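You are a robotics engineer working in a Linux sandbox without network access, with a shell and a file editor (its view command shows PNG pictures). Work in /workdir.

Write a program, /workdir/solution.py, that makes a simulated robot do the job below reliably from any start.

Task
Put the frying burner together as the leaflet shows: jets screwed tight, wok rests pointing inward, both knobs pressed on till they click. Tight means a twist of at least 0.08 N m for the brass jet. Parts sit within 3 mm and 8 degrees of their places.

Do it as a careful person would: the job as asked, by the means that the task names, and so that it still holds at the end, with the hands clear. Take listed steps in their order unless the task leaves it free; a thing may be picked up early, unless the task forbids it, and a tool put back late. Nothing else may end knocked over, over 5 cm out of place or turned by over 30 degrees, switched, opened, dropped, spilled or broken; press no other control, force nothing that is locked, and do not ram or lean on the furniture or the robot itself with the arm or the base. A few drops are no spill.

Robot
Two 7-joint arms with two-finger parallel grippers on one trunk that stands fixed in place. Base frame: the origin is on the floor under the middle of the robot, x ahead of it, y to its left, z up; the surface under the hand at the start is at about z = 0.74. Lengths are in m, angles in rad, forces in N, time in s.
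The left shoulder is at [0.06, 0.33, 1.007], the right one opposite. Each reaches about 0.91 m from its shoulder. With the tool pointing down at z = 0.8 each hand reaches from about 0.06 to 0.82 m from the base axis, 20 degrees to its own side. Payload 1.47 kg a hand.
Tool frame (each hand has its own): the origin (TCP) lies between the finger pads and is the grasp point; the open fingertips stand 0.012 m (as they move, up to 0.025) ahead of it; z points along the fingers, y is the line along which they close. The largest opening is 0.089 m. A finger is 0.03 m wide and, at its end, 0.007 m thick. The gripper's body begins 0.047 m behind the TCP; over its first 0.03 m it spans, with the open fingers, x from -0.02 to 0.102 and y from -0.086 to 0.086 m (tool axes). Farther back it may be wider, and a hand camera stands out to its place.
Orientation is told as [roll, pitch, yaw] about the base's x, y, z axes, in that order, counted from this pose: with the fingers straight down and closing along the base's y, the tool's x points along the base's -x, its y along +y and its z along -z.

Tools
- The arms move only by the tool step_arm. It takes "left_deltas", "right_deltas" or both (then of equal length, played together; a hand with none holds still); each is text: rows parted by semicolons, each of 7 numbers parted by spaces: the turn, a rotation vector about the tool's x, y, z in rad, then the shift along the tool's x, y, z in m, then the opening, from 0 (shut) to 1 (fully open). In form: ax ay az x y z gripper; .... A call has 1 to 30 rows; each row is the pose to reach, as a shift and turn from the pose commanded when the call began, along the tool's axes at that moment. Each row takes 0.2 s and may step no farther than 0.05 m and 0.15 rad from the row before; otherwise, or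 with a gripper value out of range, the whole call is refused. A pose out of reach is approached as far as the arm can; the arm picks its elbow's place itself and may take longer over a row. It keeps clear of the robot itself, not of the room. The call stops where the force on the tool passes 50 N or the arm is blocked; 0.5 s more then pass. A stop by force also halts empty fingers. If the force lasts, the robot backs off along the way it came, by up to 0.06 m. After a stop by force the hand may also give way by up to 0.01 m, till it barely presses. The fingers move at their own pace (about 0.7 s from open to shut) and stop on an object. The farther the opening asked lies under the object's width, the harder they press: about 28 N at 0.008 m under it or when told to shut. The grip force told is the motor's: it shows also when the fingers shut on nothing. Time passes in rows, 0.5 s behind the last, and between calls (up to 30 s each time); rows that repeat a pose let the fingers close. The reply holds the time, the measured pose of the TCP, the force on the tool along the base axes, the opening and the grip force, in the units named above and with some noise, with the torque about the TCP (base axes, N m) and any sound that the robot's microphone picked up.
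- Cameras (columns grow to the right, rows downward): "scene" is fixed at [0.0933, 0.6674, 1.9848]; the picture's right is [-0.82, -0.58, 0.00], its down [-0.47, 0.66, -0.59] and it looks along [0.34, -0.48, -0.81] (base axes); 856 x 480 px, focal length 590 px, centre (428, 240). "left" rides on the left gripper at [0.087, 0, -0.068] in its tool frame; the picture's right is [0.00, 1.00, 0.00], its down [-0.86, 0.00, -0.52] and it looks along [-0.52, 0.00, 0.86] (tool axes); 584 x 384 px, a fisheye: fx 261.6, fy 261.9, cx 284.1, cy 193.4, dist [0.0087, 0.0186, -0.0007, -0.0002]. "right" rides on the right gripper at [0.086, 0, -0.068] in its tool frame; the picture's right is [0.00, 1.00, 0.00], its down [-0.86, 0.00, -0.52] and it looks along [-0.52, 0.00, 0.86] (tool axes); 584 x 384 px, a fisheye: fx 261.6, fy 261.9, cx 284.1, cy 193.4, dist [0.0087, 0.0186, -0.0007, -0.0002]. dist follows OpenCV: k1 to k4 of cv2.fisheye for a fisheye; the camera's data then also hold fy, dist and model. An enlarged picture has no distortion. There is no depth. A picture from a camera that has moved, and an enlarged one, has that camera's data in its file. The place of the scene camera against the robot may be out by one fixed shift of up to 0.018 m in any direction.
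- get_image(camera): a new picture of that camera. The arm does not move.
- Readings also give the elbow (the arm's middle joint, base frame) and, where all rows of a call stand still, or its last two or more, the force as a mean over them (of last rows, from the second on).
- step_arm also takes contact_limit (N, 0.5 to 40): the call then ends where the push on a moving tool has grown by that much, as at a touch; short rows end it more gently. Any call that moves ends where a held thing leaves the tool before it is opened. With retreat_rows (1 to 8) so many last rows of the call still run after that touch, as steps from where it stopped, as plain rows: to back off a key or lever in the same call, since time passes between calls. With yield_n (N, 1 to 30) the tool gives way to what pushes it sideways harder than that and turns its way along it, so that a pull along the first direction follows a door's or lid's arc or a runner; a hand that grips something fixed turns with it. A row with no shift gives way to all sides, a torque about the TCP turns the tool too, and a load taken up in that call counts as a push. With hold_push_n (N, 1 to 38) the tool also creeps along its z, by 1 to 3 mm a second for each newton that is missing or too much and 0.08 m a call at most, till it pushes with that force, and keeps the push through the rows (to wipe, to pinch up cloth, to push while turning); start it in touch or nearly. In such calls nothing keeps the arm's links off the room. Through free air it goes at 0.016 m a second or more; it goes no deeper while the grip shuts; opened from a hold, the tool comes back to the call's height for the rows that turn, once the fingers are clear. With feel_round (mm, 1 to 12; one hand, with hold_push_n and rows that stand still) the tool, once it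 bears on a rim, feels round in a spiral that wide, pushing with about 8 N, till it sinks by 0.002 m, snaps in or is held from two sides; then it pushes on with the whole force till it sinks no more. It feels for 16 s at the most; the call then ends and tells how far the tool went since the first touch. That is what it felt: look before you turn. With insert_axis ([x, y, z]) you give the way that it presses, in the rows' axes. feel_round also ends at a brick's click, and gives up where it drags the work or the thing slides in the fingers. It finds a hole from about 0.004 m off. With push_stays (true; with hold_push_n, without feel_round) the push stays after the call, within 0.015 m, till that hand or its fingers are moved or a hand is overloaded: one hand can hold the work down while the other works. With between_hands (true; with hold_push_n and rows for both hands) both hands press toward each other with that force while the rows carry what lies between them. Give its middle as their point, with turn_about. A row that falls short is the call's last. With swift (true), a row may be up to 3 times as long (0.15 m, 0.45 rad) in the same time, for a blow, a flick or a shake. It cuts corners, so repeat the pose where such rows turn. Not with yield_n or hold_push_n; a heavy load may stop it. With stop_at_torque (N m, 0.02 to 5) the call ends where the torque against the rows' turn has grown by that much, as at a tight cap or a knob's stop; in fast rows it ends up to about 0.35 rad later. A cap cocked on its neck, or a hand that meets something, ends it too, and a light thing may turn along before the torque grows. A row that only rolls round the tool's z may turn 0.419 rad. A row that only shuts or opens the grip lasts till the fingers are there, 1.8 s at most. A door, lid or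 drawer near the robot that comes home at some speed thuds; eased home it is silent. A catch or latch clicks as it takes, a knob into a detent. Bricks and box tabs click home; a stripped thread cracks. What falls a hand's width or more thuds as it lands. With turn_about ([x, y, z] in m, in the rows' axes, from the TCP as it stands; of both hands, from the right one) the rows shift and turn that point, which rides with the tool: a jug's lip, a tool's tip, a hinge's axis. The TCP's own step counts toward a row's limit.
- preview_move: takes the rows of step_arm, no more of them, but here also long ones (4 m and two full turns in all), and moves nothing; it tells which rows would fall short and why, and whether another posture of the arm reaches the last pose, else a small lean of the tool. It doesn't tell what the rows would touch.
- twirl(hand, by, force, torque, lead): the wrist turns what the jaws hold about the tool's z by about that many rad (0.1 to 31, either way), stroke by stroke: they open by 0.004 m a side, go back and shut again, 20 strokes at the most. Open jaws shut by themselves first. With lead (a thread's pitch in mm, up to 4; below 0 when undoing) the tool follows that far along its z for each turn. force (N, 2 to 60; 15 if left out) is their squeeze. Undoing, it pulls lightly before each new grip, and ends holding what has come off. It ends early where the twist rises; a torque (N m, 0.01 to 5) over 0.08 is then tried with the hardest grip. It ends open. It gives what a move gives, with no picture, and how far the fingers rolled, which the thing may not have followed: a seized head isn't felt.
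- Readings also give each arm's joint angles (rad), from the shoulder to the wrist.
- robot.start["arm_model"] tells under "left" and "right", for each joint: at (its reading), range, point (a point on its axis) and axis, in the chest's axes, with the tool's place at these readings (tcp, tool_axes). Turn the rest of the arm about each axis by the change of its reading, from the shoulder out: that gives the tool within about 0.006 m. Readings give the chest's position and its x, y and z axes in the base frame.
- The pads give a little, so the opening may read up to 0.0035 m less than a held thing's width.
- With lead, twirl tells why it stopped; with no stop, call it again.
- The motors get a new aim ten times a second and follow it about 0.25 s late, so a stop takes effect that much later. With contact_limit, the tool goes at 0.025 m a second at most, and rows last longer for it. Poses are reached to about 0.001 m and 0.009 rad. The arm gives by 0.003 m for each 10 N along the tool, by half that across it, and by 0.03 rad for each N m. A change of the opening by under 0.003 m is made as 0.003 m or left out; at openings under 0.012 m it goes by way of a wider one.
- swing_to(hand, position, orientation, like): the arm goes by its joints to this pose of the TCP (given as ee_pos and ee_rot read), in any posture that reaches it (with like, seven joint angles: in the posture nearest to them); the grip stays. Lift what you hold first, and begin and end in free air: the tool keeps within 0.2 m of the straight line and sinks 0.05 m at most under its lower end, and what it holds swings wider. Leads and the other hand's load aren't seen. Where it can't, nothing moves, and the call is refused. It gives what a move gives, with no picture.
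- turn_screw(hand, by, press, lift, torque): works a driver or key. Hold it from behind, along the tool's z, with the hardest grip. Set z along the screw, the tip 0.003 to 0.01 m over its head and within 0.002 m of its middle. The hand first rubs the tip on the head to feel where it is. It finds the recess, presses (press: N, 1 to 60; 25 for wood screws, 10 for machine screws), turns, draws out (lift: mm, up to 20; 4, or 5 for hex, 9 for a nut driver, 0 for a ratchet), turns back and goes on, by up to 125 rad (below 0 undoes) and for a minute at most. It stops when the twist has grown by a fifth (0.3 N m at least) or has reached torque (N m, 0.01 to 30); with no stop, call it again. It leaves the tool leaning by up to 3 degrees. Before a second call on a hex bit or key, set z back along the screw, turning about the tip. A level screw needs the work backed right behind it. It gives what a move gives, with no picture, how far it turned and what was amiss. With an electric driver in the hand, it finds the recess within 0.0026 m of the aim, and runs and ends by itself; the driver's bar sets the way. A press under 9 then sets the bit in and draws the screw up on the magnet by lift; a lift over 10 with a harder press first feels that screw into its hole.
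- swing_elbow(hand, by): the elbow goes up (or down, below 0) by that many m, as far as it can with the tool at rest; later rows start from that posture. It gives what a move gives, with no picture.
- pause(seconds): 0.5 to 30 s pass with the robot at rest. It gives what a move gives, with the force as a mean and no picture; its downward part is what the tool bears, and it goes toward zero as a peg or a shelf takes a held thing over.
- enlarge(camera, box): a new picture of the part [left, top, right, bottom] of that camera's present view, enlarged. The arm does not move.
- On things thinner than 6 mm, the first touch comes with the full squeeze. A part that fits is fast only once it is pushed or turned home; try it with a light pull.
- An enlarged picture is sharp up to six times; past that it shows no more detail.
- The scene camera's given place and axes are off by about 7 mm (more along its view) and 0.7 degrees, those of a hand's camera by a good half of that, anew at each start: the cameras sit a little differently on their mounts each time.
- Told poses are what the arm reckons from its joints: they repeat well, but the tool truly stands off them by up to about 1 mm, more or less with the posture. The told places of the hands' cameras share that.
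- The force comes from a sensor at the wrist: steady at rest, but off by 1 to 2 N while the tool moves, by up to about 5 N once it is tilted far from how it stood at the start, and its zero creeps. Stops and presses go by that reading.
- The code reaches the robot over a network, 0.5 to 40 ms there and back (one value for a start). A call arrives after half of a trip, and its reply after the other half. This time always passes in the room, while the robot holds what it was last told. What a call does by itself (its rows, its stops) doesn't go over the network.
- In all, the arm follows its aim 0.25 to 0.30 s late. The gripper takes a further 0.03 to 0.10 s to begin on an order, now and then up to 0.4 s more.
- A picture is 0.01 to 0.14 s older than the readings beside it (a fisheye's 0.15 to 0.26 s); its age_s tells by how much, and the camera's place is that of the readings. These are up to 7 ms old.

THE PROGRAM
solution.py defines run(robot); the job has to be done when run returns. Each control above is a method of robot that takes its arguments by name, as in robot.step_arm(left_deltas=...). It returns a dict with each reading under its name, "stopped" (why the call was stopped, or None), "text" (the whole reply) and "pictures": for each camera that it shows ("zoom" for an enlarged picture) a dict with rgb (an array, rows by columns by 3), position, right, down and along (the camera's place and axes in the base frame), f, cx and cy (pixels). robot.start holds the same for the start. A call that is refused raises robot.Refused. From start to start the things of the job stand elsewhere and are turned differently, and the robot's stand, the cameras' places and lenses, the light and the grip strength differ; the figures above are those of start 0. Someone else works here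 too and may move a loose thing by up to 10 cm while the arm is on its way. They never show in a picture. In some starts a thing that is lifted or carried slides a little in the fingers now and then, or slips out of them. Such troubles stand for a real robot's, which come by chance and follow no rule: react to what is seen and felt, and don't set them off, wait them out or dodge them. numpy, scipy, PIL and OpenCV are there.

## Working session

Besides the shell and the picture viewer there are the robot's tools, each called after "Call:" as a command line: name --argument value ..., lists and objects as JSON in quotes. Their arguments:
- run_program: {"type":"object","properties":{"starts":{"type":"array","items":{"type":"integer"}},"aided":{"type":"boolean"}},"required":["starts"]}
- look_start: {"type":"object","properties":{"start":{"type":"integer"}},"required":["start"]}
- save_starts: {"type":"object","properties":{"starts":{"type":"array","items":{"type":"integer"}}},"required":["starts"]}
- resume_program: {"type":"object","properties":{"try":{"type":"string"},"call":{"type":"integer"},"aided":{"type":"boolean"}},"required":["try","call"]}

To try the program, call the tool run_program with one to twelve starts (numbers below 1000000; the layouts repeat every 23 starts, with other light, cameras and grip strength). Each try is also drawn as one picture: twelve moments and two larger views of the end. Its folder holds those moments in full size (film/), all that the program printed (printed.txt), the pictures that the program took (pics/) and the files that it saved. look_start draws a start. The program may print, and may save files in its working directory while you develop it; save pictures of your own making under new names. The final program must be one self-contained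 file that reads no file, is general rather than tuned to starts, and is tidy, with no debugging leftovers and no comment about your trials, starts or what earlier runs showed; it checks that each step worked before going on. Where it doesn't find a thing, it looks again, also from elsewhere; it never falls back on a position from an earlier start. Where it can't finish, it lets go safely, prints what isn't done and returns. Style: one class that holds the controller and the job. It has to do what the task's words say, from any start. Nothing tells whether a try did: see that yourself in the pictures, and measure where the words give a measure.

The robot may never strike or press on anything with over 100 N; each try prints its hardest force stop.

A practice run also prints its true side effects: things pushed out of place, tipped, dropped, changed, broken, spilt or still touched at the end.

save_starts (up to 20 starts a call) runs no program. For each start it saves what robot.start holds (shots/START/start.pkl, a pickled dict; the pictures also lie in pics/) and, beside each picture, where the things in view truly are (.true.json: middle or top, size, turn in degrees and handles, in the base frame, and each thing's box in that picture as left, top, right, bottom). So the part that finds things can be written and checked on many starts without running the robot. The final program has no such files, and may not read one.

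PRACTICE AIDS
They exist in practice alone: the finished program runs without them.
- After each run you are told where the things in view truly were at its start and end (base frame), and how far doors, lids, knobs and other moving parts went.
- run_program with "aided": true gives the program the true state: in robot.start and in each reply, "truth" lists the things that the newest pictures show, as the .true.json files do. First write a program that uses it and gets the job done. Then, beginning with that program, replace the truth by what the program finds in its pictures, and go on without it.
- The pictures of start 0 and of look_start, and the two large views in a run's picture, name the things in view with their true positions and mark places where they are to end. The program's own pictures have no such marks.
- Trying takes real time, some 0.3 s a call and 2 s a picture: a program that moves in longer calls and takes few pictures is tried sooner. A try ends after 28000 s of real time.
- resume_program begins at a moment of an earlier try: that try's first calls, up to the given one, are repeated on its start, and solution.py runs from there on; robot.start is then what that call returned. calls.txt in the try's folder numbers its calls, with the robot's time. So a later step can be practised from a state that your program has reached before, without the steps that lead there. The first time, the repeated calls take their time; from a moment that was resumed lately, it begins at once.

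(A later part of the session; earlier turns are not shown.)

```bash
cd /workdir && ls dev/src && wc -l dev/src/*.py && cat dev/lg.sh && cat dev/build.sh
```

```text
00_head.py
10_geom.py
20_move.py
30_cam.py
40_fit.py
50_find.py
60_plan.py
65_survey.py
70_handle.py
75_fasten.py
80_job.py
90_dev.py
95_dev.py
99_run.py
  113 dev/src/00_head.py
  145 dev/src/10_geom.py
  196 dev/src/20_move.py
   53 dev/src/30_cam.py
  152 dev/src/40_fit.py
  154 dev/src/50_find.py
  256 dev/src/60_plan.py
  136 dev/src/65_survey.py
  178 dev/src/70_handle.py
  120 dev/src/75_fasten.py
  118 dev/src/80_job.py
   71 dev/src/90_dev.py
    4 dev/src/95_dev.py
    7 dev/src/99_run.py
 1703 total
#!/bin/bash
# lg.sh RUN START from to [all]
awk -v a=$3 -v b=$4 '$1>=a && $1<=b' /workdir/runs/$1_start$2/log.txt | { [ -n "$5" ] && cat || grep -v "   \. "; } | sed -e "s/{'swift': True}/sw/; s/{'contact_limit': \([0-9]*\)}/cl\1/; s/true-est/te/; s/stopped in row/stop/; s/(left hand)//; s/(right hand)//; s/  */ /g" | cut -c1-${W:-135}
#!/bin/bash
# usage: dev/build.sh [final | experiment.py]  -> solution.py ; always refreshes dev/core.py
cd /workdir; cat dev/src/*.py > dev/core.py; cp dev/core.py solution.py
if [ "$1" = final ]; then cat $(ls dev/src/*.py | grep -v "9._dev") | grep -v '# DEV$' > solution.py
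elif [ -n "$1" ]; then cat "$@" >> solution.py; fi
python3 -m py_compile solution.py && wc -l solution.py
```

```bash
cd /workdir && cat dev/src/00_head.py dev/src/10_geom.py dev/src/20_move.py
```

```text
"""Assembles the frying burner as its leaflet shows.

The hand cameras are calibrated on the burner base, the loose parts are found in a survey of the
table, and each part is then measured from close by, gripped, measured again in the fingers, fitted
under force control and checked in a picture.  Poses are 4 x 4 matrices; shapes are given in mm.
"""
from contextlib import suppress
from itertools import product
from types import SimpleNamespace as Record

import cv2
import numpy as np
from scipy.spatial import ConvexHull
from scipy.spatial.transform import Rotation

MM = 0.001
HANDS = ('left', 'right')
SIDE = {'left': 1, 'right': -1}
TOOL_DOWN = np.diag([-1.0, 1.0, -1.0, 1.0])
FULL_OPENING = 0.0887
WRIST_BEHIND, WRIST_ASIDE, WRIST_REACH = 0.247, 0.076, 0.640
UPPER_ARM, FOREARM, FOREARM_CRANK = 0.301, 0.351, 0.218
LOFTY = 0.30      # height over the table at which an arm may swing freely
WORK_AREA = ((-0.43, 0.33), (-0.58, 0.58))      # about the middle of the burner base
MAP_ORIGIN, MAP_SIZE = np.array([0, -0.85]), (1300, 1700)      # of the height maps
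DECK, DISC = 0.050, 0.127      # height and radius of the burner base
STUD_CIRCLE = 0.040
SOCKET_CIRCLE = 0.100
STEMS = {'red knob': (-0.148, 0.027), 'black knob': (-0.148, -0.027)}
CERTAIN, SURE, LIKELY = 0.55, 0.45, 0.25      # agreement between a shape's edges and the pictures
HOVER = 0.035      # height from which a part or a seat is looked at
PITCH, THREAD = 0.0011, 19.0      # of the jets' thread, and its length in rad
STROKE_STEP = 0.12
SNUG = 0.07      # twist (N m) that ends the quick strokes
LAST_STROKE = 1.1
TWISTS = (0.15, 0.125, 0.105)      # that the last stroke has to show, try by try; the task asks for 0.08
SEATED = 0.0045      # a part that stays higher than this is on the rim of its seat
ROUNDS = 16      # moves, searches and setbacks allowed for one part
UPRIGHT = 0.98      # cosine of the greatest tilt of a part that stands on its foot
TIPPED = 0.33      # tilt from which a round part drops back onto its foot
VERBOSE = False  # DEV

# How many there are of each thing, its order of symmetry, the cue that gives it away from above,
# and the radii (mm) between which that cue shows.
THINGS = {
    'rack': (1, 2, 'cream', 0, 50),
    'head': (1, 6, 'brass', 34, 46),
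    'shield': (1, 24, 'any', 64, 78),
    'seal': (1, 24, 'red', 14, 25),
    'red knob': (1, 24, 'red', 0, 14),
    'rest': (4, 1, 'dark', 0, 12),
    'black knob': (1, 24, 'dark', 0, 14),
    'jet': (6, 24, 'brass', 0, 7),
    'spreader': (1, 24, 'any', 0, 20),
}

# Ways to grip: the point between the pads (mm), the turns of the fingers round the part and their
# roll (degrees), the width and how far the fingertips reach past the point (mm), and a handicap.
# Grips with a handicap of MAKESHIFT serve only to get a part out of a tight spot.
MAKESHIFT = 3.0
KNOB_GRIPS = [((0, 0, 26), (0,), 0, 34, (6, 9), 0)]
GRIPS = {
    'seal': [((0, 0, 4.5), (0,), 0, 50, (2.8,), 0)],
    'head': [((0, 0, 28), range(0, 60, 15), 0, 32, (9, 5), 0), ((40, 0, 21.5), range(0, 360, 30), 0, 8, (4.5,), MAKESHIFT)],
    'jet': [((0, 0, 21.5), (0,), 0, 16, (5, 4, 8), 0), ((0, 0, 9), (0,), 0, 19, (5,), MAKESHIFT),
            ((0, 0, 15.5), (0,), 90, 31, (6,), MAKESHIFT)],
    'spreader': [((0, 0, 23.5), (0,), 0, 50, (7, 4), 0)],
    'shield': [((0, 71, 33), (0, 180), 0, 4.4, (11, 7), 0)],
    'rest': [((0, 0, 60), (0, 180), 0, 11.8, (14, 7), 0), ((12.9, 0, 51), (90, 270), 0, 53.7, (6, 4), 0.6),
             ((0, 0, 58), (35, 145, 215, 325), 0, 36, (10,), MAKESHIFT)],
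    'red knob': KNOB_GRIPS,
    'black knob': KNOB_GRIPS,
}
# Holds for turning a jet: the height of the fingertips over its foot, the fingers' opening as they let
# go, and the opening for which there has to be room all the way round.
BY_BARREL = Record(height=0.017, opening=0.0205, room=0.017)
BY_HEXAGON = Record(height=0.009, opening=0.0235, room=0.0235)
GAPS = ((0.005, 0.0), (0.0028, 0.35))      # between a part and each open finger, and the cost
LEANS = (0, 5, 10, 15, 20, 27, 35, 45, 55, 70, 90, 110, 135, 180)


class BurnerJob:
    """The controller of both arms, and the job that they do."""

    def __init__(self, robot):
        self.robot = robot
        self.now = dict(robot.start)
        self.shapes = self.make_shapes()
        chest = np.array(self.now['chest position'])
        self.shoulder = {h: chest + self.now['arm_model'][h]['point'][0] for h in HANDS}
        self.offset = {h: np.zeros(3) for h in HANDS}
        self.aim = {h: self.tool(h) for h in HANDS}
        self.opening = {h: self.now[h + '_width'] for h in HANDS}
        self.mount_error = {h: np.eye(4) for h in HANDS}
        self.lens, self.mount, self.views = {}, {}, []
        for hand in HANDS:
            data = (robot.start['pictures'] if hand in robot.start['pictures']
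                    else robot.get_image(camera=hand)['pictures'])[hand]
            self.mount[hand] = np.linalg.inv(self.tool(hand)) @ self.told_camera(data)
            self.lens[hand] = self.picture(hand, data)
            self.views.append(self.lens[hand])
        self.table = 0.74
        self.base = None
        self.fixtures = []      # the burner base and the leaflet
        self.things = []        # loose parts, fitted parts and the jet rack
        self.active = None      # the hand that is out over the table
        self.held = None        # the part in the fingers
        self.in_hand = None     # its pose in the tool frame
        self.held_width = 0.0
        self.lost = None        # where a part went missing
        self.attempt = []       # the hand and the poses of the move under way
        self.shunned = []       # those of the moves that have failed
        self.memo = {}          # hulls and grips, once worked out

    # ------------------------------------------------------------------ poses and shapes

    @staticmethod
    def frame(place=(0, 0, 0), yaw=0.0, pitch=0.0, roll=0.0):
        pose = np.eye(4)
        pose[:3, :3] = Rotation.from_euler('xyz', [roll, pitch, yaw]).as_matrix()
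        pose[:3, 3] = place
        return pose

    @staticmethod
    def nudge(change):
        """The pose made of a shift (first three numbers) and a rotation vector."""
        pose = np.eye(4)
        pose[:3, :3] = cv2.Rodrigues(np.asarray(change[3:6], float))[0]
        pose[:3, 3] = change[:3]
        return pose

    @staticmethod
    def difference(start, end):
        """Shift and rotation vector that lead from one pose to another, in the first one's axes."""
        step = np.linalg.inv(start) @ end
        return np.r_[step[:3, 3], Rotation.from_matrix(step[:3, :3]).as_rotvec()]

    @staticmethod
    def apply(pose, points):
        return np.asarray(points) @ pose[:3, :3].T + pose[:3, 3]

    @staticmethod
    def shifted(pose, x=0.0, y=0.0, z=0.0):
        pose = pose.copy()
        pose[..., :3, 3] += (x, y, z)
        return pose

    @staticmethod
    def wrap(angle, period=2 * np.pi):
        return (angle + period / 2) % period - period / 2

    @staticmethod
    def yaw_of(pose):
        return np.arctan2(-pose[..., 0, 1], pose[..., 1, 1])

    @staticmethod
    def lathe(profile, sides=32, at=(0, 0)):
        turn = np.arange(sides) * 2 * np.pi / sides
        return np.array([(at[0] + r * np.cos(a), at[1] + r * np.sin(a), z) for r, z in profile for a in turn])

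    @staticmethod
    def tube(inner, outer, low, high, sides):
        return [np.array([(r * np.cos(a), r * np.sin(a), z) for r in (inner, outer) for z in (low, high)
                          for a in np.array([i, i + 1]) * 2 * np.pi / sides]) for i in range(sides)]

    @staticmethod
    def block(xs, ys, zs):
        return np.array(list(product(xs, ys, zs)), float)

    @staticmethod
    def slab(outline, half):
        """An outline in x and z, drawn out along y."""
        return np.array([(x, y, z) for x, z in outline for y in (-half, half)], float)

    @staticmethod
    def shape(solids, spacing=None):
        """A union of convex solids; with a spacing also points along its edges, each with the
        edge's direction and the normals of the two faces that meet there."""
        solids = [np.asarray(s, float) * MM for s in solids]
        hulls = [ConvexHull(s) for s in solids]
        planes = [np.unique(h.equations.round(7), axis=0) for h in hulls]
        middles = np.array([s.mean(0) for s in solids])
        radii = np.array([np.linalg.norm(s - m, axis=1).max() for s, m in zip(solids, middles)])
        shape = Record(solids=solids, planes=planes, middles=middles, radii=radii, corners=np.vstack(solids))
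        shape.centre = np.average(middles, axis=0, weights=[h.volume for h in hulls])
        if spacing:
            rows = []
            for k, (solid, hull) in enumerate(zip(solids, hulls)):
                normals = hull.equations[:, :3]
                for i, side in product(range(len(normals)), range(3)):
                    j = hull.neighbors[i, side]
                    if j > i and normals[i] @ normals[j] < 0.9999:
                        a, b = solid[np.delete(hull.simplices[i], side)]
                        length = np.linalg.norm(b - a)
                        count = max(1, round(length / (spacing * MM)))
                        rows += [[k, *(a + t * (b - a)), *((b - a) / length), *normals[i], *normals[j]]
                                 for t in (np.arange(count) + 0.5) / count]
            rows = np.array(rows)
            for k, p in enumerate(planes):
                rows = rows[(rows[:, 0] == k) | ((rows[:, 1:4] @ p[:, :3].T + p[:, 3]).max(1) > 1e-5)]
            shape.points, shape.tangents, shape.face_a, shape.face_b = np.split(rows[:, 1:], 4, axis=1)
        return shape

    def make_shapes(self):
        lathe, tube, block, slab, corner = self.lathe, self.tube, self.block, self.slab, 1 / np.cos(np.pi / 6)
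        base = [lathe([(126.8, 40), (126.8, 49), (125.8, 50)], 96), *tube(61.9, 66.5, 49, 56, 48),
                lathe([(12 * corner, 49), (12 * corner, 69.3), (10.7 * corner, 71.5)], 6),
                block((-181.2, -130), (-51, 51), (0, 36))]
        base += [lathe([(3.9, 35), (3.9, 52.6), (2.8, 54)], 24, np.array(at) / MM) for at in STEMS.values()]
        feet = [block((-168, -144), (-80, -50), (0, 24)), block((-181, -130), (-51, 51), (0, 36))]
        for quarter in range(4):
            turn = self.frame(yaw=np.pi / 4 + quarter * np.pi / 2)
            feet += [self.apply(turn, solid) for solid in (block((100, 143), (-13.5, 13.5), (0, 6.5)),
                                                           block((126, 139), (-6.5, 6.5), (0, 11)),
                                                           block((100, 120), (-10, 10), (0, 45)))]
            for sign, (half, span, axes) in product((1, -1), ((16.5, 11.5, [0, 1, 2]), (11.5, 20.7, [1, 0, 2]))):
                wall = [(half, 49), (half + 4.2, 49), (half + 4.2, 62), (half + 1.5, 62), (half, 60.5)]
                wall = slab([(sign * x, z) for x, z in wall], span)[:, axes]
                base.append(self.apply(turn, wall + (SOCKET_CIRCLE / MM, 0, 0)))
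        studs = [lathe([(4, 13), (4, 24.5), (3, 26)], 24, at) for at in lathe([(STUD_CIRCLE / MM, 0)], 6)[:, :2]]
        knob = self.shape([lathe([(12, 0), (12, 21)]), lathe([(17, 20), (17, 30.5), (15.6, 32)])], 1.5)
        return {
            'base': self.shape(base, 4),
            'plain base': self.shape([base[0], *base[49:53]], 4),
            'leaflet': self.shape([slab([(0, 0), (137, 259), (139, 258), (2, 0)], 211),
                                   block((2, 205), (-210, 210), (0, 1))], 10),
            'rack': self.shape([block((-73.7, 73.7), (-49, 49), (0, 7.5)),
                                *(lathe([(3, 7), (3, 17)], 4, at) for at in product((-50, 0, 50), (-25, 25)))], 3),
            'feet': self.shape(feet),
            'seal': self.shape(tube(14.5, 25, 0, 8, 48), 2),
            'head': self.shape([lathe([(54, 0), (54, 14)], 96), lathe([(16, 13), (16, 35), (15, 36)]),
                                lathe([(5, 35), (5, 50.5), (4, 52)], 24), *studs], 2),
            'jet': self.shape([lathe([(8.25 * corner, 0), (8.25 * corner, 14)], 6),
                               lathe([(8, 13), (8, 25.8), (6.2, 31)]), lathe([(3.6, 30), (3.6, 31.1)], 24)], 1),
            'spreader': self.shape([lathe([(13, 0), (13, 22)]),
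                                    lathe([(25, 21), (25, 26), (24, 27), (15, 29.2), (4, 30.2)], 48)], 2),
            'shield': self.shape(tube(69.9, 72.7, 0, 40, 96), 5),
            'rest': self.shape([block((-15.8, 15.8), (-10.9, 10.9), (0, 16.2)), block((-14, 12), (-5.9, 5.9), (15, 47)),
                                slab([(-14, 45.8), (39.7, 45.8), (39.7, 54.8), (-4.4, 81.6), (-14, 81.6)], 5.9)], 2),
            'red knob': knob,
            'black knob': knob,
        }

    @staticmethod
    def fingertip(width):
        """How far the fingertips stand ahead of the TCP at this opening."""
        return np.sqrt(0.055 ** 2 - (width / 2 - 0.009) ** 2) - 0.0297

    def hand_solids(self, width):
        """The fingers and the gripper's body, in mm and in the tool frame."""
        tip, pad = self.fingertip(width) / MM, width / 2 / MM
        solids = [self.block((-27, 27), (-55, 55), (-150, -45))]
        for mirror in ((1, 1, 1), (1, -1, 1)):
            link = [(pad + 1, tip - 44), (pad + 17, tip - 42), (pad + 52, tip - 64), (pad + 52, tip - 80), (25, -75)]
            solids += [self.block((-15, 15), (pad, pad + 7.2), (tip - 48, tip)) * mirror,
                       self.block((-9, 9), (pad + 7, pad + 13.7), (tip - 48, tip - 12)) * mirror,
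                       self.slab(link, 16)[:, [1, 0, 2]] * mirror]
        return solids

    # ------------------------------------------------------------------ moving the arms

    def call(self, control, **arguments):
        reply = getattr(self.robot, control)(**arguments)
        self.now.update(reply)
        if self.held:
            self.held.pose = self.tool(self.active) @ self.in_hand
        self.log_call(control, arguments, reply)  # DEV
        return reply

    def tool(self, hand):
        roll, pitch, yaw = self.now[hand + '_ee_rot']
        return self.frame(self.now[hand + '_ee_pos'] + self.offset[hand], yaw, pitch, roll) @ TOOL_DOWN

    def arm_state(self, hand, poses):
        """The arm at these tool poses, its elbow raised: the wrist's place, distance and heading from the
        shoulder, how plainly it is bent downward, and the last joint's turn from the middle of its range."""
        axis = poses[..., :3, 2]
        forearm = flange = poses[..., :3, 3] - WRIST_BEHIND * axis - self.shoulder[hand]
        for _ in range(3):
            aside = forearm - (forearm * axis).sum(-1, keepdims=True) * axis
            wrist = flange - WRIST_ASIDE * aside / (np.linalg.norm(aside, axis=-1, keepdims=True) + 1e-9)
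            stretch, heading = np.linalg.norm(wrist, axis=-1), np.arctan2(wrist[..., 1], wrist[..., 0])
            fold = np.arccos(np.clip((FOREARM ** 2 + stretch ** 2 - UPPER_ARM ** 2) / (2 * FOREARM * stretch), -1, 1))
            slope = np.arcsin(wrist[..., 2] / stretch) - fold - FOREARM_CRANK
            forearm = np.stack([np.cos(slope) * np.cos(heading), np.cos(slope) * np.sin(heading), np.sin(slope)], -1)
        outward = axis[..., 0] * np.cos(heading) + axis[..., 1] * np.sin(heading)
        return Record(wrist=wrist + self.shoulder[hand], stretch=stretch, heading=heading,
                      bend=np.sin(slope) * outward - np.cos(slope) * axis[..., 2],
                      turn=np.arctan2(*((aside * poses[..., :3, k]).sum(-1) for k in (1, 0))))

    def coordinates(self, hand, pose, present=False):
        """Place, yaw, pitch and roll of a tool pose; the yaw has no jump within the last joint's range."""
        roll, pitch, yaw = Rotation.from_matrix((pose @ TOOL_DOWN)[:3, :3]).as_euler('xyz')
        arm = self.arm_state(hand, pose)
        near = arm.heading + SIDE[hand] * np.pi + (SIDE[hand] * self.now[hand + '_joint angles'][6] if present else arm.turn)
        return np.r_[pose[:3, 3], near + self.wrap(yaw - near), pitch, roll]

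    def path(self, hand, goals, stride, swing):
        """Poses along straight lines through the goals; the wrist turns the way that its range allows."""
        here, poses = self.coordinates(hand, self.aim[hand], present=True), []
        for goal in goals:
            there = self.coordinates(hand, goal)
            if abs(self.wrap(there[3] - here[3])) < 0.1 and np.linalg.norm(there[:2] - here[:2]) < 0.03:
                there[3] = here[3] + self.wrap(there[3] - here[3])
            way = there - here
            count = int(max(np.linalg.norm(way[:3]) / stride, np.abs(way[3:]).sum() / swing)) + 1
            for t in np.arange(1, count + 1) / count:
                point = here + t * way
                poses.append(self.frame(point[:3], *point[3:]) @ TOOL_DOWN)
            here = there
        return poses

    def rows(self, hand, poses, widths):
        """Poses and openings in the form that step_arm takes, with no jump in the rotation vector."""
        rows, last = [], np.zeros(3)
        for pose, width in zip(poses, widths):
            step = self.difference(self.aim[hand], pose)
            other = step[3:] * (1 - 2 * np.pi / max(np.linalg.norm(step[3:]), 1e-9))
            last = min((step[3:], other), key=lambda turn: np.linalg.norm(turn - last))
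            rows.append(' '.join(f'{v:.5f}' for v in (*last, *step[:3], np.clip(width / FULL_OPENING, 0, 1))))
        return ';'.join(rows)

    def play(self, hand, poses, widths=None, **options):
        """Runs through the poses; tells whether that went to the end without a stop or a shortfall."""
        widths = [self.opening[hand]] * len(poses) if widths is None else widths
        while poses:
            turned = np.cumsum([np.linalg.norm(self.difference(a, b)[3:])
                                for a, b in zip([self.aim[hand]] + poses[:29], poses)])
            count = len(turned) if options.get('stop_at_torque') else int((turned < 4.4).sum())
            reply = self.call('step_arm', **{hand + '_deltas': self.rows(hand, poses[:count], widths)}, **options)
            self.opening[hand] = widths[count - 1]
            error = self.difference(poses[count - 1], self.tool(hand))
            if reply['stopped'] or 'hold_push_n' in options or np.linalg.norm(error[:3]) > 0.003:
                self.aim[hand] = self.tool(hand)
            else:
                self.aim[hand] = poses[count - 1] @ self.nudge(0.4 * error)
            if self.held and self.now[hand + '_width'] < 0.5 * self.held_width:
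                raise RuntimeError(f'the {self.held.kind} has slipped out of the fingers')
            if reply['stopped'] or np.linalg.norm(error[:3]) > 0.01 or np.linalg.norm(error[3:]) > 0.1:
                return False
            poses, widths = poses[count:], widths[count:]
        return True

    def move(self, hand, *goals, width=None, settle=0, stride=0.045, swing=0.14, **options):
        if width is not None:
            self.opening[hand] = min(width, FULL_OPENING)
        poses = self.path(hand, goals, stride, swing)
        return self.play(hand, poses + poses[-1:] * settle, **options)

    def set_fingers(self, hand, width):
        self.opening[hand] = min(width, FULL_OPENING)
        self.play(hand, [self.aim[hand]] * 2)
        return self.now[hand + '_width']

    def down_pose(self, place, yaw, lean=0.0):
        return self.frame(place, yaw, lean) @ TOOL_DOWN

    def reaches(self, hand, *goals):
        """Asks the robot whether the hand can go through these poses."""
        poses, stride = [self.aim[hand]] * 31, 0.1
        while len(poses) > 30:
            poses, stride = self.path(hand, goals, stride, 4 * stride), 1.3 * stride
        reply = self.robot.preview_move(**{hand + '_deltas': self.rows(hand, poses, [self.opening[hand]] * len(poses))})
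        self.log('preview', len(poses), reply['text']) if hand + ' hand would fall short' in reply else 0  # DEV
        return hand + ' hand would fall short' not in reply

    def raise_elbow(self, hand):
        """Keeps the elbow above the line to the wrist, where the joints have most room."""
        heading = self.arm_state(hand, self.tool(hand)).heading
        x, y, _ = self.now[hand + '_elbow'] - self.shoulder[hand]
        if abs(y * np.cos(heading) - x * np.sin(heading)) > 0.05:
            self.call('swing_elbow', hand=hand, by=0.3)
            self.aim[hand] = self.tool(hand)

    def contorted(self, hand):
        joints = self.now[hand + '_joint angles']
        return abs(joints[2]) > 1.5 or abs(joints[4]) > 2.2

    def swing(self, hand, goal):
        """Takes the hand high up and swings the arm by its joints into its usual posture, facing a goal."""
        way, rise = (self.aim[hand][:3, 3] - self.shoulder[hand])[:2], self.table + LOFTY - self.aim[hand][2, 3]
        if rise > 0.05:
            inward = way * min(0.55 / np.linalg.norm(way) - 1, 0)
            self.rise(hand, rise / 3)
            self.move(hand, self.shifted(self.aim[hand], *inward, self.table + LOFTY - self.aim[hand][2, 3]), stride=0.02)
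        arm = self.arm_state(hand, goal)
        heading, turn = float(np.clip(arm.heading, -0.9, 0.9)), float(np.clip(arm.turn, -2.7, 2.7))
        place = self.shoulder[hand][:2] + 0.38 * np.array([np.cos(heading), np.sin(heading)])
        if self.tool(hand)[2, 3] > self.table + LOFTY - 0.1:
            with suppress(self.robot.Refused):
                self.call('swing_to', hand=hand, position=[*place.tolist(), self.table + LOFTY],
                          orientation=[0, 0, self.wrap(heading + np.pi + turn)],
                          like=[-SIDE[hand] * heading, -0.4, 0, 2.2, 0, 1.3, SIDE[hand] * turn])
                self.log('swung', hand, np.array(self.now[hand + '_joint angles']))  # DEV
        self.aim[hand] = self.tool(hand)

    def arrived(self, hand, goal):
        error = self.difference(goal, self.tool(hand))
        self.log('travel error', error * 1000) if np.abs(error[:3]).max() > 0.004 else 0  # DEV
        return np.linalg.norm(error[:3]) < 0.006 and np.linalg.norm(error[3:]) < 0.04

    def pass_over(self, hand, goal, width):
        """Takes the hand and what it holds up and over all that is in the way, till it is above a pose."""
        start, relief = self.aim[hand], self.relief()
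        level = self.shifted(goal, z=start[2, 3] - goal[2, 3])
        points = np.vstack([np.vstack(self.hull(opening, 0.002)[2:])[::2] for opening in (self.opening[hand], width or 0.01)])
        if self.held:
            points = np.vstack([points, self.apply(self.in_hand, self.held.shape.points)])
        floor = self.table + (0.08 if np.linalg.norm(level[:3, 3] - start[:3, 3]) > 0.03 and not self.held else 0)
        points = self.spread(np.array(self.path(hand, [level], 0.008, 0.08)), points)
        height = start[2, 3] + self.sunk(np.maximum(relief.wide, floor), points).max() + 0.015
        up, over = (self.shifted(pose, z=max(height - pose[2, 3], 0)) for pose in (start, goal))
        pace = dict(stride=0.03, swing=0.12) if self.held else dict(stride=0.06, swing=0.28, swift=True)
        if up[2, 3] > start[2, 3] + 0.002 and not (self.move(hand, up, stride=0.02) and self.arrived(hand, up)):
            return False
        self.raise_elbow(hand)
        return self.move(hand, over, width=width, settle=1, **pace) and self.arrived(hand, over)

    def travel(self, hand, goal, width=None):
        """Takes the hand over the things on the table and down into a pose; tells whether it got there."""
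        sweep = self.arm_state(hand, goal).heading - self.arm_state(hand, self.aim[hand]).heading
        if self.contorted(hand) or abs(sweep) > 0.5 and self.aim[hand][2, 3] > self.table + LOFTY - 0.02:
            self.swing(hand, goal)
        if not self.pass_over(hand, goal, width) or self.contorted(hand):
            self.swing(hand, goal)
            if not self.pass_over(hand, goal, width):
                return False
        self.raise_elbow(hand)
        if self.aim[hand][2, 3] > goal[2, 3] + 0.002 and not self.move(hand, goal, stride=0.005, contact_limit=8):
            self.rise(hand)
        return self.arrived(hand, goal)

    def lower(self, hand, goal, beyond=0.0):
        """Goes gently into a pose, or on till something is touched; tells how far above it the hand stays."""
        self.move(hand, self.shifted(goal, z=-beyond), stride=0.004, contact_limit=5)
        return self.tool(hand)[2, 3] - goal[2, 3]

    def rise(self, hand, height=HOVER):
        self.move(hand, self.shifted(self.aim[hand], z=height), stride=0.01)

    def park(self, hand):
        """Takes a hand out of the way."""
        pose = self.down_pose((0.37, 0.54 * SIDE[hand], self.table + LOFTY), SIDE[hand] * 1.2)
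        if self.active:
            self.travel(hand, pose, FULL_OPENING)
        else:
            self.swing(hand, pose)

    def use(self, hand):
        """Makes room for this hand."""
        for other in HANDS:
            if self.active is None or self.active == other != hand:
                self.park(other)
        self.active = hand
```

```bash
cd /workdir && cat dev/src/30_cam.py dev/src/40_fit.py dev/src/50_find.py
```

```text
    # ------------------------------------------------------------------ cameras

    @staticmethod
    def told_camera(data):
        pose = np.eye(4)
        axes = np.column_stack([data['right'], data['down'], data['along']])
        pose[:3, :3] = Rotation.from_matrix(axes).as_matrix()
        pose[:3, 3] = data['position']
        return pose

    def picture(self, hand, data):
        told = self.told_camera(data)
        return Record(hand=hand, told=told, tool=told @ np.linalg.inv(self.mount[hand]),
                      width=self.now[hand + '_width'], rgb=np.asarray(data['rgb']), cache={},
                      focal=np.array([data['f'], data.get('fy', data['f'])]),
                      centre=np.array([data['cx'], data['cy']]),
                      fisheye=np.array(data['dist']) if data.get('model') == 'fisheye' else None)

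    def camera(self, view):
        return self.shifted(view.told @ self.mount_error[view.hand], *self.offset[view.hand])

    def project(self, view, points, camera=None):
        points = np.asarray(points)
        inverse = np.linalg.inv(self.camera(view) if camera is None else camera).astype(points.dtype)
        x, y, z = (inverse[:3, :3] @ points.reshape(-1, 3).T + inverse[:3, 3:]).reshape(3, *points.shape[:-1])
        if view.fisheye is None:
            scale = 1 / np.maximum(z, 1e-4)
        else:
            radius = np.sqrt(x * x + y * y) + 1e-9
            angle = np.arctan2(radius, z)
            scale = angle * np.polyval(np.array([*view.fisheye[::-1], 1], points.dtype), angle * angle) / radius
        (fx, fy), (cx, cy) = view.focal.tolist(), view.centre.tolist()
        return np.stack([cx + fx * x * scale, cy + fy * y * scale], -1)

    def snap(self, hand):
        self.call('pause', seconds=0.5)
        return self.picture(hand, self.call('get_image', camera=hand)['pictures'][hand])

    def zoom(self, hand, points, border=12):
        """An enlarged picture of the part of the present view that holds these points."""
        lens = self.lens[hand]
        pixels = self.project(lens, points, self.tool(hand) @ self.mount[hand] @ self.mount_error[hand])
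        size = np.array(lens.rgb.shape[1::-1])
        low, high = np.clip(pixels.min(0), 0, size), np.clip(pixels.max(0), 0, size)
        half = int(np.clip((high - low).max() / 2 + border, 50, 150))
        middle = np.clip((low + high) / 2, half, size - half).astype(int)
        box = [int(v) for v in (*(middle - half), *(middle + half))]
        return self.picture(hand, self.call('enlarge', camera=hand, box=box)['pictures']['zoom'])

    def look(self, hand, points):
        """A wide picture, and an enlarged one of these points."""
        return [self.snap(hand), self.zoom(hand, points)]

    # ------------------------------------------------------------------ matching shapes to pictures

    @staticmethod
    def blocked(shape, points, eye):
        """Which points the shape hides from the eye; all in the shape's frame."""
        way = eye - points
        length = np.linalg.norm(way, axis=1)
        way = way / length[:, None]
        apart = shape.middles - points[:, None]
        along = np.clip((apart * way[:, None]).sum(2), 0, length[:, None])
        near = ((apart - along[..., None] * way[:, None]) ** 2).sum(2) < shape.radii ** 2
        hidden = np.zeros(len(points), bool)
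        for k in np.flatnonzero(near.any(0)):
            rays, planes = np.flatnonzero(near[:, k] & ~hidden), shape.planes[k]
            rate = way[rays] @ planes[:, :3].T + 1e-12
            meet = -(points[rays] @ planes[:, :3].T + planes[:, 3] + 2e-5) / rate
            enter = np.where(rate < 0, meet, 3e-4).max(1, initial=3e-4)
            hidden[rays] = enter < np.minimum(np.where(rate > 0, meet, 9).min(1), length[rays])
        return hidden

    def unseen(self, view, points, others=()):
        """Which points lie outside the picture, behind the fingers or behind other things."""
        camera = self.camera(view)
        pixels, sight = self.project(view, points), points - camera[:3, 3]
        hidden = ((pixels < 3) | (pixels > np.array(view.rgb.shape[1::-1]) - 4)).any(1)
        hidden |= sight @ camera[:3, 2] < 0.53 * np.linalg.norm(sight, axis=1)
        hidden |= self.project(self.lens[view.hand], points, camera)[:, 1] > 350
        if 'fingers' not in view.cache:
            view.cache['fingers'] = self.shape(self.hand_solids(view.width)[1:])
        fingers = Record(shape=view.cache['fingers'], pose=self.shifted(view.tool, *self.offset[view.hand]))
        for other in (fingers, *others):
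            inverse = np.linalg.inv(other.pose)
            hidden[~hidden] = self.blocked(other.shape, self.apply(inverse, points[~hidden]),
                                           self.apply(inverse, camera[:3, 3]))
        return hidden

    def outline(self, view, shape, pose, others=(), most=900):
        """The points of a shape's rims and creases that a view shows, with their directions."""
        eye = self.apply(np.linalg.inv(pose), self.camera(view)[:3, 3])
        front_a, front_b = (((eye - shape.points) * face).sum(1) > 0 for face in (shape.face_a, shape.face_b))
        crease = (shape.face_a * shape.face_b).sum(1) < 0.9
        chosen = np.flatnonzero((front_a ^ front_b) | (front_a & front_b & crease))
        chosen = chosen[::len(chosen) // most + 1]
        chosen = chosen[~self.unseen(view, self.apply(pose, shape.points[chosen]), others)]
        chosen = chosen[~self.blocked(shape, shape.points[chosen], eye)]
        return shape.points[chosen], shape.tangents[chosen]

    def normals(self, view, points, tangents):
        """The pixels of edge points, and the directions across their edges in the picture."""
        pixels = self.project(view, points)
        along = self.project(view, points + 1e-4 * tangents) - pixels
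        along /= np.linalg.norm(along, axis=-1, keepdims=True) + 1e-12
        return pixels, along[..., ::-1] * (1, -1)

    @staticmethod
    def sample(image, pixels):
        pixels = np.float32(pixels)
        return cv2.remap(image, pixels[..., 0], pixels[..., 1], cv2.INTER_LINEAR, borderMode=cv2.BORDER_REPLICATE)

    @staticmethod
    def smooth(view):
        if 'smooth' not in view.cache:
            view.cache['smooth'] = cv2.GaussianBlur(np.float32(view.rgb), (0, 0), 0.8 if view.fisheye is not None else 1.1)
        return view.cache['smooth']

    def edge_field(self, view, blur=0):
        """For each pixel how surely an edge passes there, as a vector at twice the edge's angle."""
        if blur not in view.cache:
            if blur:
                view.cache[blur] = cv2.GaussianBlur(self.edge_field(view), (0, 0), blur)
            else:
                down, right = np.gradient(np.log(self.smooth(view) + 25), axis=(0, 1))
                power = (right ** 2 + down ** 2).sum(2, keepdims=True)
                field = np.dstack([(right ** 2 - down ** 2).sum(2), (2 * right * down).sum(2)])
                view.cache[blur] = field / (power + max(6 * np.median(power), 4e-4))
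        return view.cache[blur]

    def agreement(self, shape, pose, views, others=(), shifts=((0, 0, 0),), blur=0, most=300):
        """How well the pictures show a shape's edges at a pose, from 0 to 1, for each of some shifts."""
        total, count = np.zeros(len(shifts)), 1e-9
        for view in views:
            points, tangents = self.outline(view, shape, pose, others, most)
            if len(points) > 8:
                points = self.apply(pose, points)
                x, y = self.normals(view, points, tangents @ pose[:3, :3].T)[1].T
                pixels = self.project(view, np.float32(points) + np.float32(shifts)[:, None])
                field = self.sample(self.edge_field(view, blur), pixels)
                total += field[..., 0] @ (x * x - y * y) + field[..., 1] @ (2 * x * y)
                count += len(points)
        return total / (count + 20)

    def sweep(self, shape, poses, views, others=(), span=0.012, step=0.002, blur=1):
        """The best of some poses, each also shifted over a level grid, and its agreement."""
        line = np.arange(-span, span + step / 2, step)
        shifts = self.block(line, line, [0])
        scores = np.array([self.agreement(shape, pose, views, others, shifts, blur, 160) for pose in poses])
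        best, shift = np.unravel_index(scores.argmax(), scores.shape)
        return self.shifted(poses[best], *shifts[shift]), scores.max()

    def find_edges(self, view, points, tangents, reach):
        """The nearest clear edge across each point's own: its pixel, its normal and a weight."""
        pixels, across = self.normals(view, points, tangents)
        steps = np.arange(-reach - 1, reach + 1.01, 0.5)
        line = pixels[:, None] + steps[:, None] * across[:, None]
        along = across[:, None, ::-1] * (1, -1)
        profile = sum(self.sample(self.smooth(view), line + k * along) for k in (-1.5, 0, 1.5)) / 3
        slope = np.linalg.norm(profile[:, 2:] - profile[:, :-2], axis=2) * 100 / (profile[:, 1:-1].mean(2) + 40)
        before, here, after = slope[:, :-2], slope[:, 1:-1], slope[:, 2:]
        merit = ((here >= before) & (here > after)) * np.minimum(here, 10) * np.exp(-(steps[2:-2] / reach) ** 2)
        best = np.arange(len(points)), merit.argmax(1)
        bend = np.minimum(before[best] - 2 * here[best] + after[best], -1e-6)
        offset = steps[2:-2][best[1]] + np.clip(0.25 * (before[best] - after[best]) / bend, -0.5, 0.5)
        weight = np.clip(here[best] / 8, 0, 1) * (merit[best] > 0) * (here[best] > 1.5)
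        return pixels + offset[:, None] * across, across, weight

    def fit(self, shape, pose, views, others=(), slack=(0.01, 0.01, 0, 0, 0, 0.3), reaches=(4, 2, 1),
            axes=None, calibrate=None):
        """Moves a shape till its edges lie on those in the pictures, looking for them within each
        of the reaches (mm) in turn.  The slack tells how far it may shift and turn along the given
        axes (level ones through the shape, if none); with calibrate, that hand's camera moves too."""
        axes = self.frame(self.apply(pose, shape.centre)) if axes is None else axes
        local, mount = np.linalg.inv(axes) @ pose, self.mount_error[calibrate or HANDS[0]]
        slack = np.r_[slack, [0.005] * 3 + [0.01] * 3 if calibrate else [0] * 6]
        free, state = np.flatnonzero(slack), np.zeros(12)

        def placed(state):
            if calibrate:
                self.mount_error[calibrate] = mount @ self.nudge(state[6:])
            return axes @ self.nudge(state[:6]) @ local

        def misfit(state):
            pose = placed(state)
            return np.concatenate([((self.project(view, self.apply(pose, points)) - pixels) * across).sum(1) / scale
                                   for view, points, scale, pixels, across, _ in matches])

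        for reach in reaches:
            pose, matches = placed(state), []
            for view in views:
                points, tangents = self.outline(view, shape, pose, others)
                if len(points) > 8:
                    distance = np.linalg.norm(self.apply(pose, points).mean(0) - view.told[:3, 3])
                    pixels = max(1.5, np.ceil(2 * reach * MM * view.focal[0] / distance) / 2)
                    matches.append((view, points, max(0.4, pixels / 5),
                                    *self.find_edges(view, self.apply(pose, points), tangents @ pose[:3, :3].T, pixels)))
            for _ in range(4 if matches else 0):
                error = misfit(state)
                slopes = np.column_stack([(misfit(state + 1e-6 * np.eye(12)[k]) - error) / 1e-6 for k in free])
                weights = 0.1 * np.concatenate([match[-1] for match in matches]) / (1 + error ** 2)
                state[free] -= np.linalg.solve(slopes.T * weights @ slopes + np.diag(slack[free] ** -2.0),
                                               slopes.T * weights @ error + state[free] / slack[free] ** 2)
        return placed(state)

    # ------------------------------------------------------------------ finding things

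    def thing(self, kind, pose):
        return Record(kind=kind, shape=self.shapes[kind], pose=pose, host=None, merit=0.0, patch=None)

    def middle(self, thing):
        return self.apply(thing.pose, thing.shape.centre)

    def corners(self, thing):
        return self.apply(thing.pose, thing.shape.corners)

    def lowest(self, thing):
        return self.corners(thing)[:, 2].min()

    def around(self, thing):
        """All else that may hide a thing or be in the way."""
        return [other for other in self.fixtures + self.things if other is not thing]

    def resting_poses(self, kind):
        """The ways in which a thing can lie on a level surface, upright first, its middle over the origin."""
        shape = self.shapes[kind]
        planes = ConvexHull(shape.corners).equations
        heights = -(planes[:, :3] @ shape.centre + planes[:, 3])
        overhangs = ((shape.centre + heights[:, None] * planes[:, :3]) @ planes[:, :3].T + planes[:, 3]).max(1)
        poses = {}
        for k in np.lexsort((overhangs, planes[:, 2].round(1))):
            x, y, z = planes[k, :3]
            key = (round(x, 1), round(y, 1), round(z, 1)) if THINGS[kind][1] == 1 else round(z, 1)
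            if key not in poses and overhangs[k] < 1e-4:
                poses[key] = self.frame((0, 0, heights[k]), 0, np.arcsin(x), np.arctan2(-y, -z)) @ self.frame(-shape.centre)
        return list(poses.values())[:1 if kind in ('rack', 'head', 'shield', 'seal') else None]

    def cues(self, views, level, others):
        """Maps of the work area: how much it looks like brass, red and so on just above a level."""
        x, y = np.meshgrid(*(np.arange(*limits, 2 * MM) for limits in WORK_AREA), indexing='ij')
        points = np.float32(np.dstack([x + self.base[0, 3], y + self.base[1, 3], np.full_like(x, level + 0.015)]))
        sums, total = 0, 1e-6
        for view in views:
            coarse = cv2.resize(points, None, fx=0.25, fy=0.25, interpolation=cv2.INTER_AREA)
            seen = ~self.unseen(view, coarse.reshape(-1, 3), others).reshape(coarse.shape[:2])
            seen = np.float32(cv2.resize(np.float32(seen), x.shape[::-1]) > 0.9)
            if not seen.any():
                continue
            picture = self.sample(self.smooth(view), self.project(view, points))
            fill = cv2.blur(picture * seen[..., None], (81, 81)) / (cv2.blur(seen, (81, 81))[..., None] + 1e-4)
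            ground = cv2.medianBlur(np.uint8(np.where(seen[..., None] > 0, picture, fill)), 51)
            picture = np.log(picture + 10)
            contrast = picture - np.log(np.float32(ground) + 10)
            tint = picture - np.median(picture[seen > 0] - picture[seen > 0].mean(1, keepdims=True), axis=0)
            warm, red = tint[..., 0] - tint[..., 2], tint[..., 0] - tint[..., 1]
            cues = {'brass': np.minimum(warm / 0.7, 4 - 6 * red / np.maximum(warm, 0.1)),
                    'red': (red - 0.3) / 0.2,
                    'dark': np.minimum(-contrast.mean(2) / 0.35, 2 - np.abs(warm) / 0.2),
                    'cream': np.minimum(warm / 0.1, 3 - warm / 0.15),
                    'any': np.abs(contrast).max(2) / 0.2}
            weight = seen / np.linalg.norm(points - view.told[:3, 3], axis=2) ** 3
            sums = sums + weight * np.clip(list(cues.values()), 0, 1) ** 2
            total = total + weight
        return Record(points=points, level=level, hidden=total < 3, maps=dict(zip(cues, sums / (total + 3))))

    def vacant(self, cues):
        """A map of where no known thing stands on the level of these cues."""
        free = np.ones(cues.points.shape[:2], np.uint8)
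        for other in self.fixtures + self.things:
            for solid in other.shape.solids if other.kind != 'rack' else ():
                corners = self.apply(other.pose, solid)
                if corners[:, 2].min() < cues.level + 0.03 and corners[:, 2].max() > cues.level + 0.007:
                    cells = np.int32((corners[:, 1::-1] - cues.points[0, 0, 1::-1]) / (2 * MM) + 0.5)
                    cv2.fillConvexPoly(free, cv2.convexHull(cells), 0)
        return cv2.erode(free, np.ones((7, 7)))

    def candidates(self, kind, cues):
        """Yields the likeliest places of a kind of thing, apart from those of the things known by then."""
        _, _, cue, inner, outer = THINGS[kind]
        radius = np.hypot(*np.mgrid[-50:51, -50:51]) * 2
        inside, outside = (radius >= inner) & (radius <= outer), (radius > outer + 4) & (radius < outer + 20)
        clutter = np.maximum(cues.maps[cue], cues.hidden * (cue == 'any'))
        surround = cv2.filter2D(clutter, -1, outside / outside.sum()) * (0.9 if cue == 'any' else 0.4)
        untried = np.ones(cues.points.shape[:2], np.uint8)
        for _ in range(THINGS[kind][0] + 8):
            free = self.vacant(cues)
            merit = cv2.filter2D(cues.maps[cue] * free, -1, inside / inside.sum()) - surround
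            merit *= untried * free
            if merit.max() < 0.04:
                return
            row, column = np.unravel_index(merit.argmax(), merit.shape)
            cv2.circle(untried, (int(column), int(row)), max(9, outer // 3), 0, -1)
            yield cues.points[row, column] - (0, 0, 0.015)

    def best_views(self, views, place, others, count=6):
        """The nearest views that show a place."""
        probes = place + self.block((-0.01, 0.01), (-0.01, 0.01), (0.01, 0.03))
        merits = [np.mean(~self.unseen(view, probes, others)) / np.linalg.norm(view.told[:3, 3] - place) ** 2
                  for view in views]
        return [views[k] for k in np.argsort(merits)[::-1][:count] if merits[k] > 0]

    def support(self, place):
        """A place on the table, raised if it is on the rack."""
        for rack in (thing for thing in self.things if thing.kind == 'rack'):
            if (np.abs(self.apply(np.linalg.inv(rack.pose), place)) < (0.072, 0.047, 0.005)).all():
                return place + (0, 0, 0.008)
        return place

    def recognise(self, kind, place, views, tumbled):
        """A thing of this kind near a place, in the pose that suits the views best."""
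        shape, symmetry, others = self.shapes[kind], THINGS[kind][1], self.around(None)
        views, best = self.best_views(views, place, others), self.thing(kind, self.frame(place))
        for k, resting in enumerate(self.resting_poses(kind)[:None if tumbled else 1]):
            period = 2 * np.pi / (symmetry if abs(resting[2, 2]) > 0.99 else 1)
            step = 0.08 if kind in ('rack', 'head') else np.pi / 12
            poses = [self.frame(self.support(place), yaw) @ resting for yaw in np.arange(0, period - 0.01, step)]
            pose = self.sweep(shape, poses, views[:4], others, span=0.024 if kind in ('rack', 'rest') else 0.014)[0]
            pose = self.fit(shape, pose, views, others, reaches=(4, 3, 2, 1.5))
            merit = self.agreement(shape, pose, views, others)[0] - 0.03 * (k > 0)
            if merit > best.merit:
                best.pose, best.merit = pose, merit
            if merit > CERTAIN:
                break
        return best

    def lacking(self, kind):
        return THINGS[kind][0] - sum(thing.kind == kind for thing in self.things)

    def find_things(self, views, level):
        """Looks in the views for the things that are not known yet; doubtful finds come last."""
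        cues, doubtful = self.cues(views, level, self.fixtures), []

        def accept(found):
            apart = [np.linalg.norm(self.middle(found) - self.middle(other)) for other in self.things
                     if other.kind != 'rack']
            if self.lacking(found.kind) and min(apart, default=1) > 0.015:
                self.things.append(found)

        for tumbled, kind in product((False, True), THINGS):
            for place in self.candidates(kind, cues) if self.lacking(kind) else ():
                found = self.recognise(kind, place, views, tumbled or kind == 'jet')
                print('   ', kind, (place[:2] * 1000).round(), round(found.merit, 2), found.pose[2, 2].round(2)) if VERBOSE else 0  # DEV
                if found.merit > SURE:
                    accept(found)
                elif found.merit > LIKELY:
                    doubtful.append(found)
                if not self.lacking(kind):
                    break
        for found in sorted(doubtful, key=lambda found: -found.merit):
            accept(found)

    def find_leaflet(self, views):
        """The leaflet stands behind the base; it is not to be touched."""
        shape = self.shapes['leaflet']
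        poses = [self.base @ self.frame((0.15, 0, 0), yaw) for yaw in np.arange(-0.3, 0.31, 0.05)]
        pose = self.sweep(shape, poses, views, self.fixtures, span=0.16, step=0.008, blur=3)[0]
        pose = self.fit(shape, pose, views, self.fixtures, reaches=(10, 6, 3))
        self.fixtures.append(self.thing('leaflet', pose))
```

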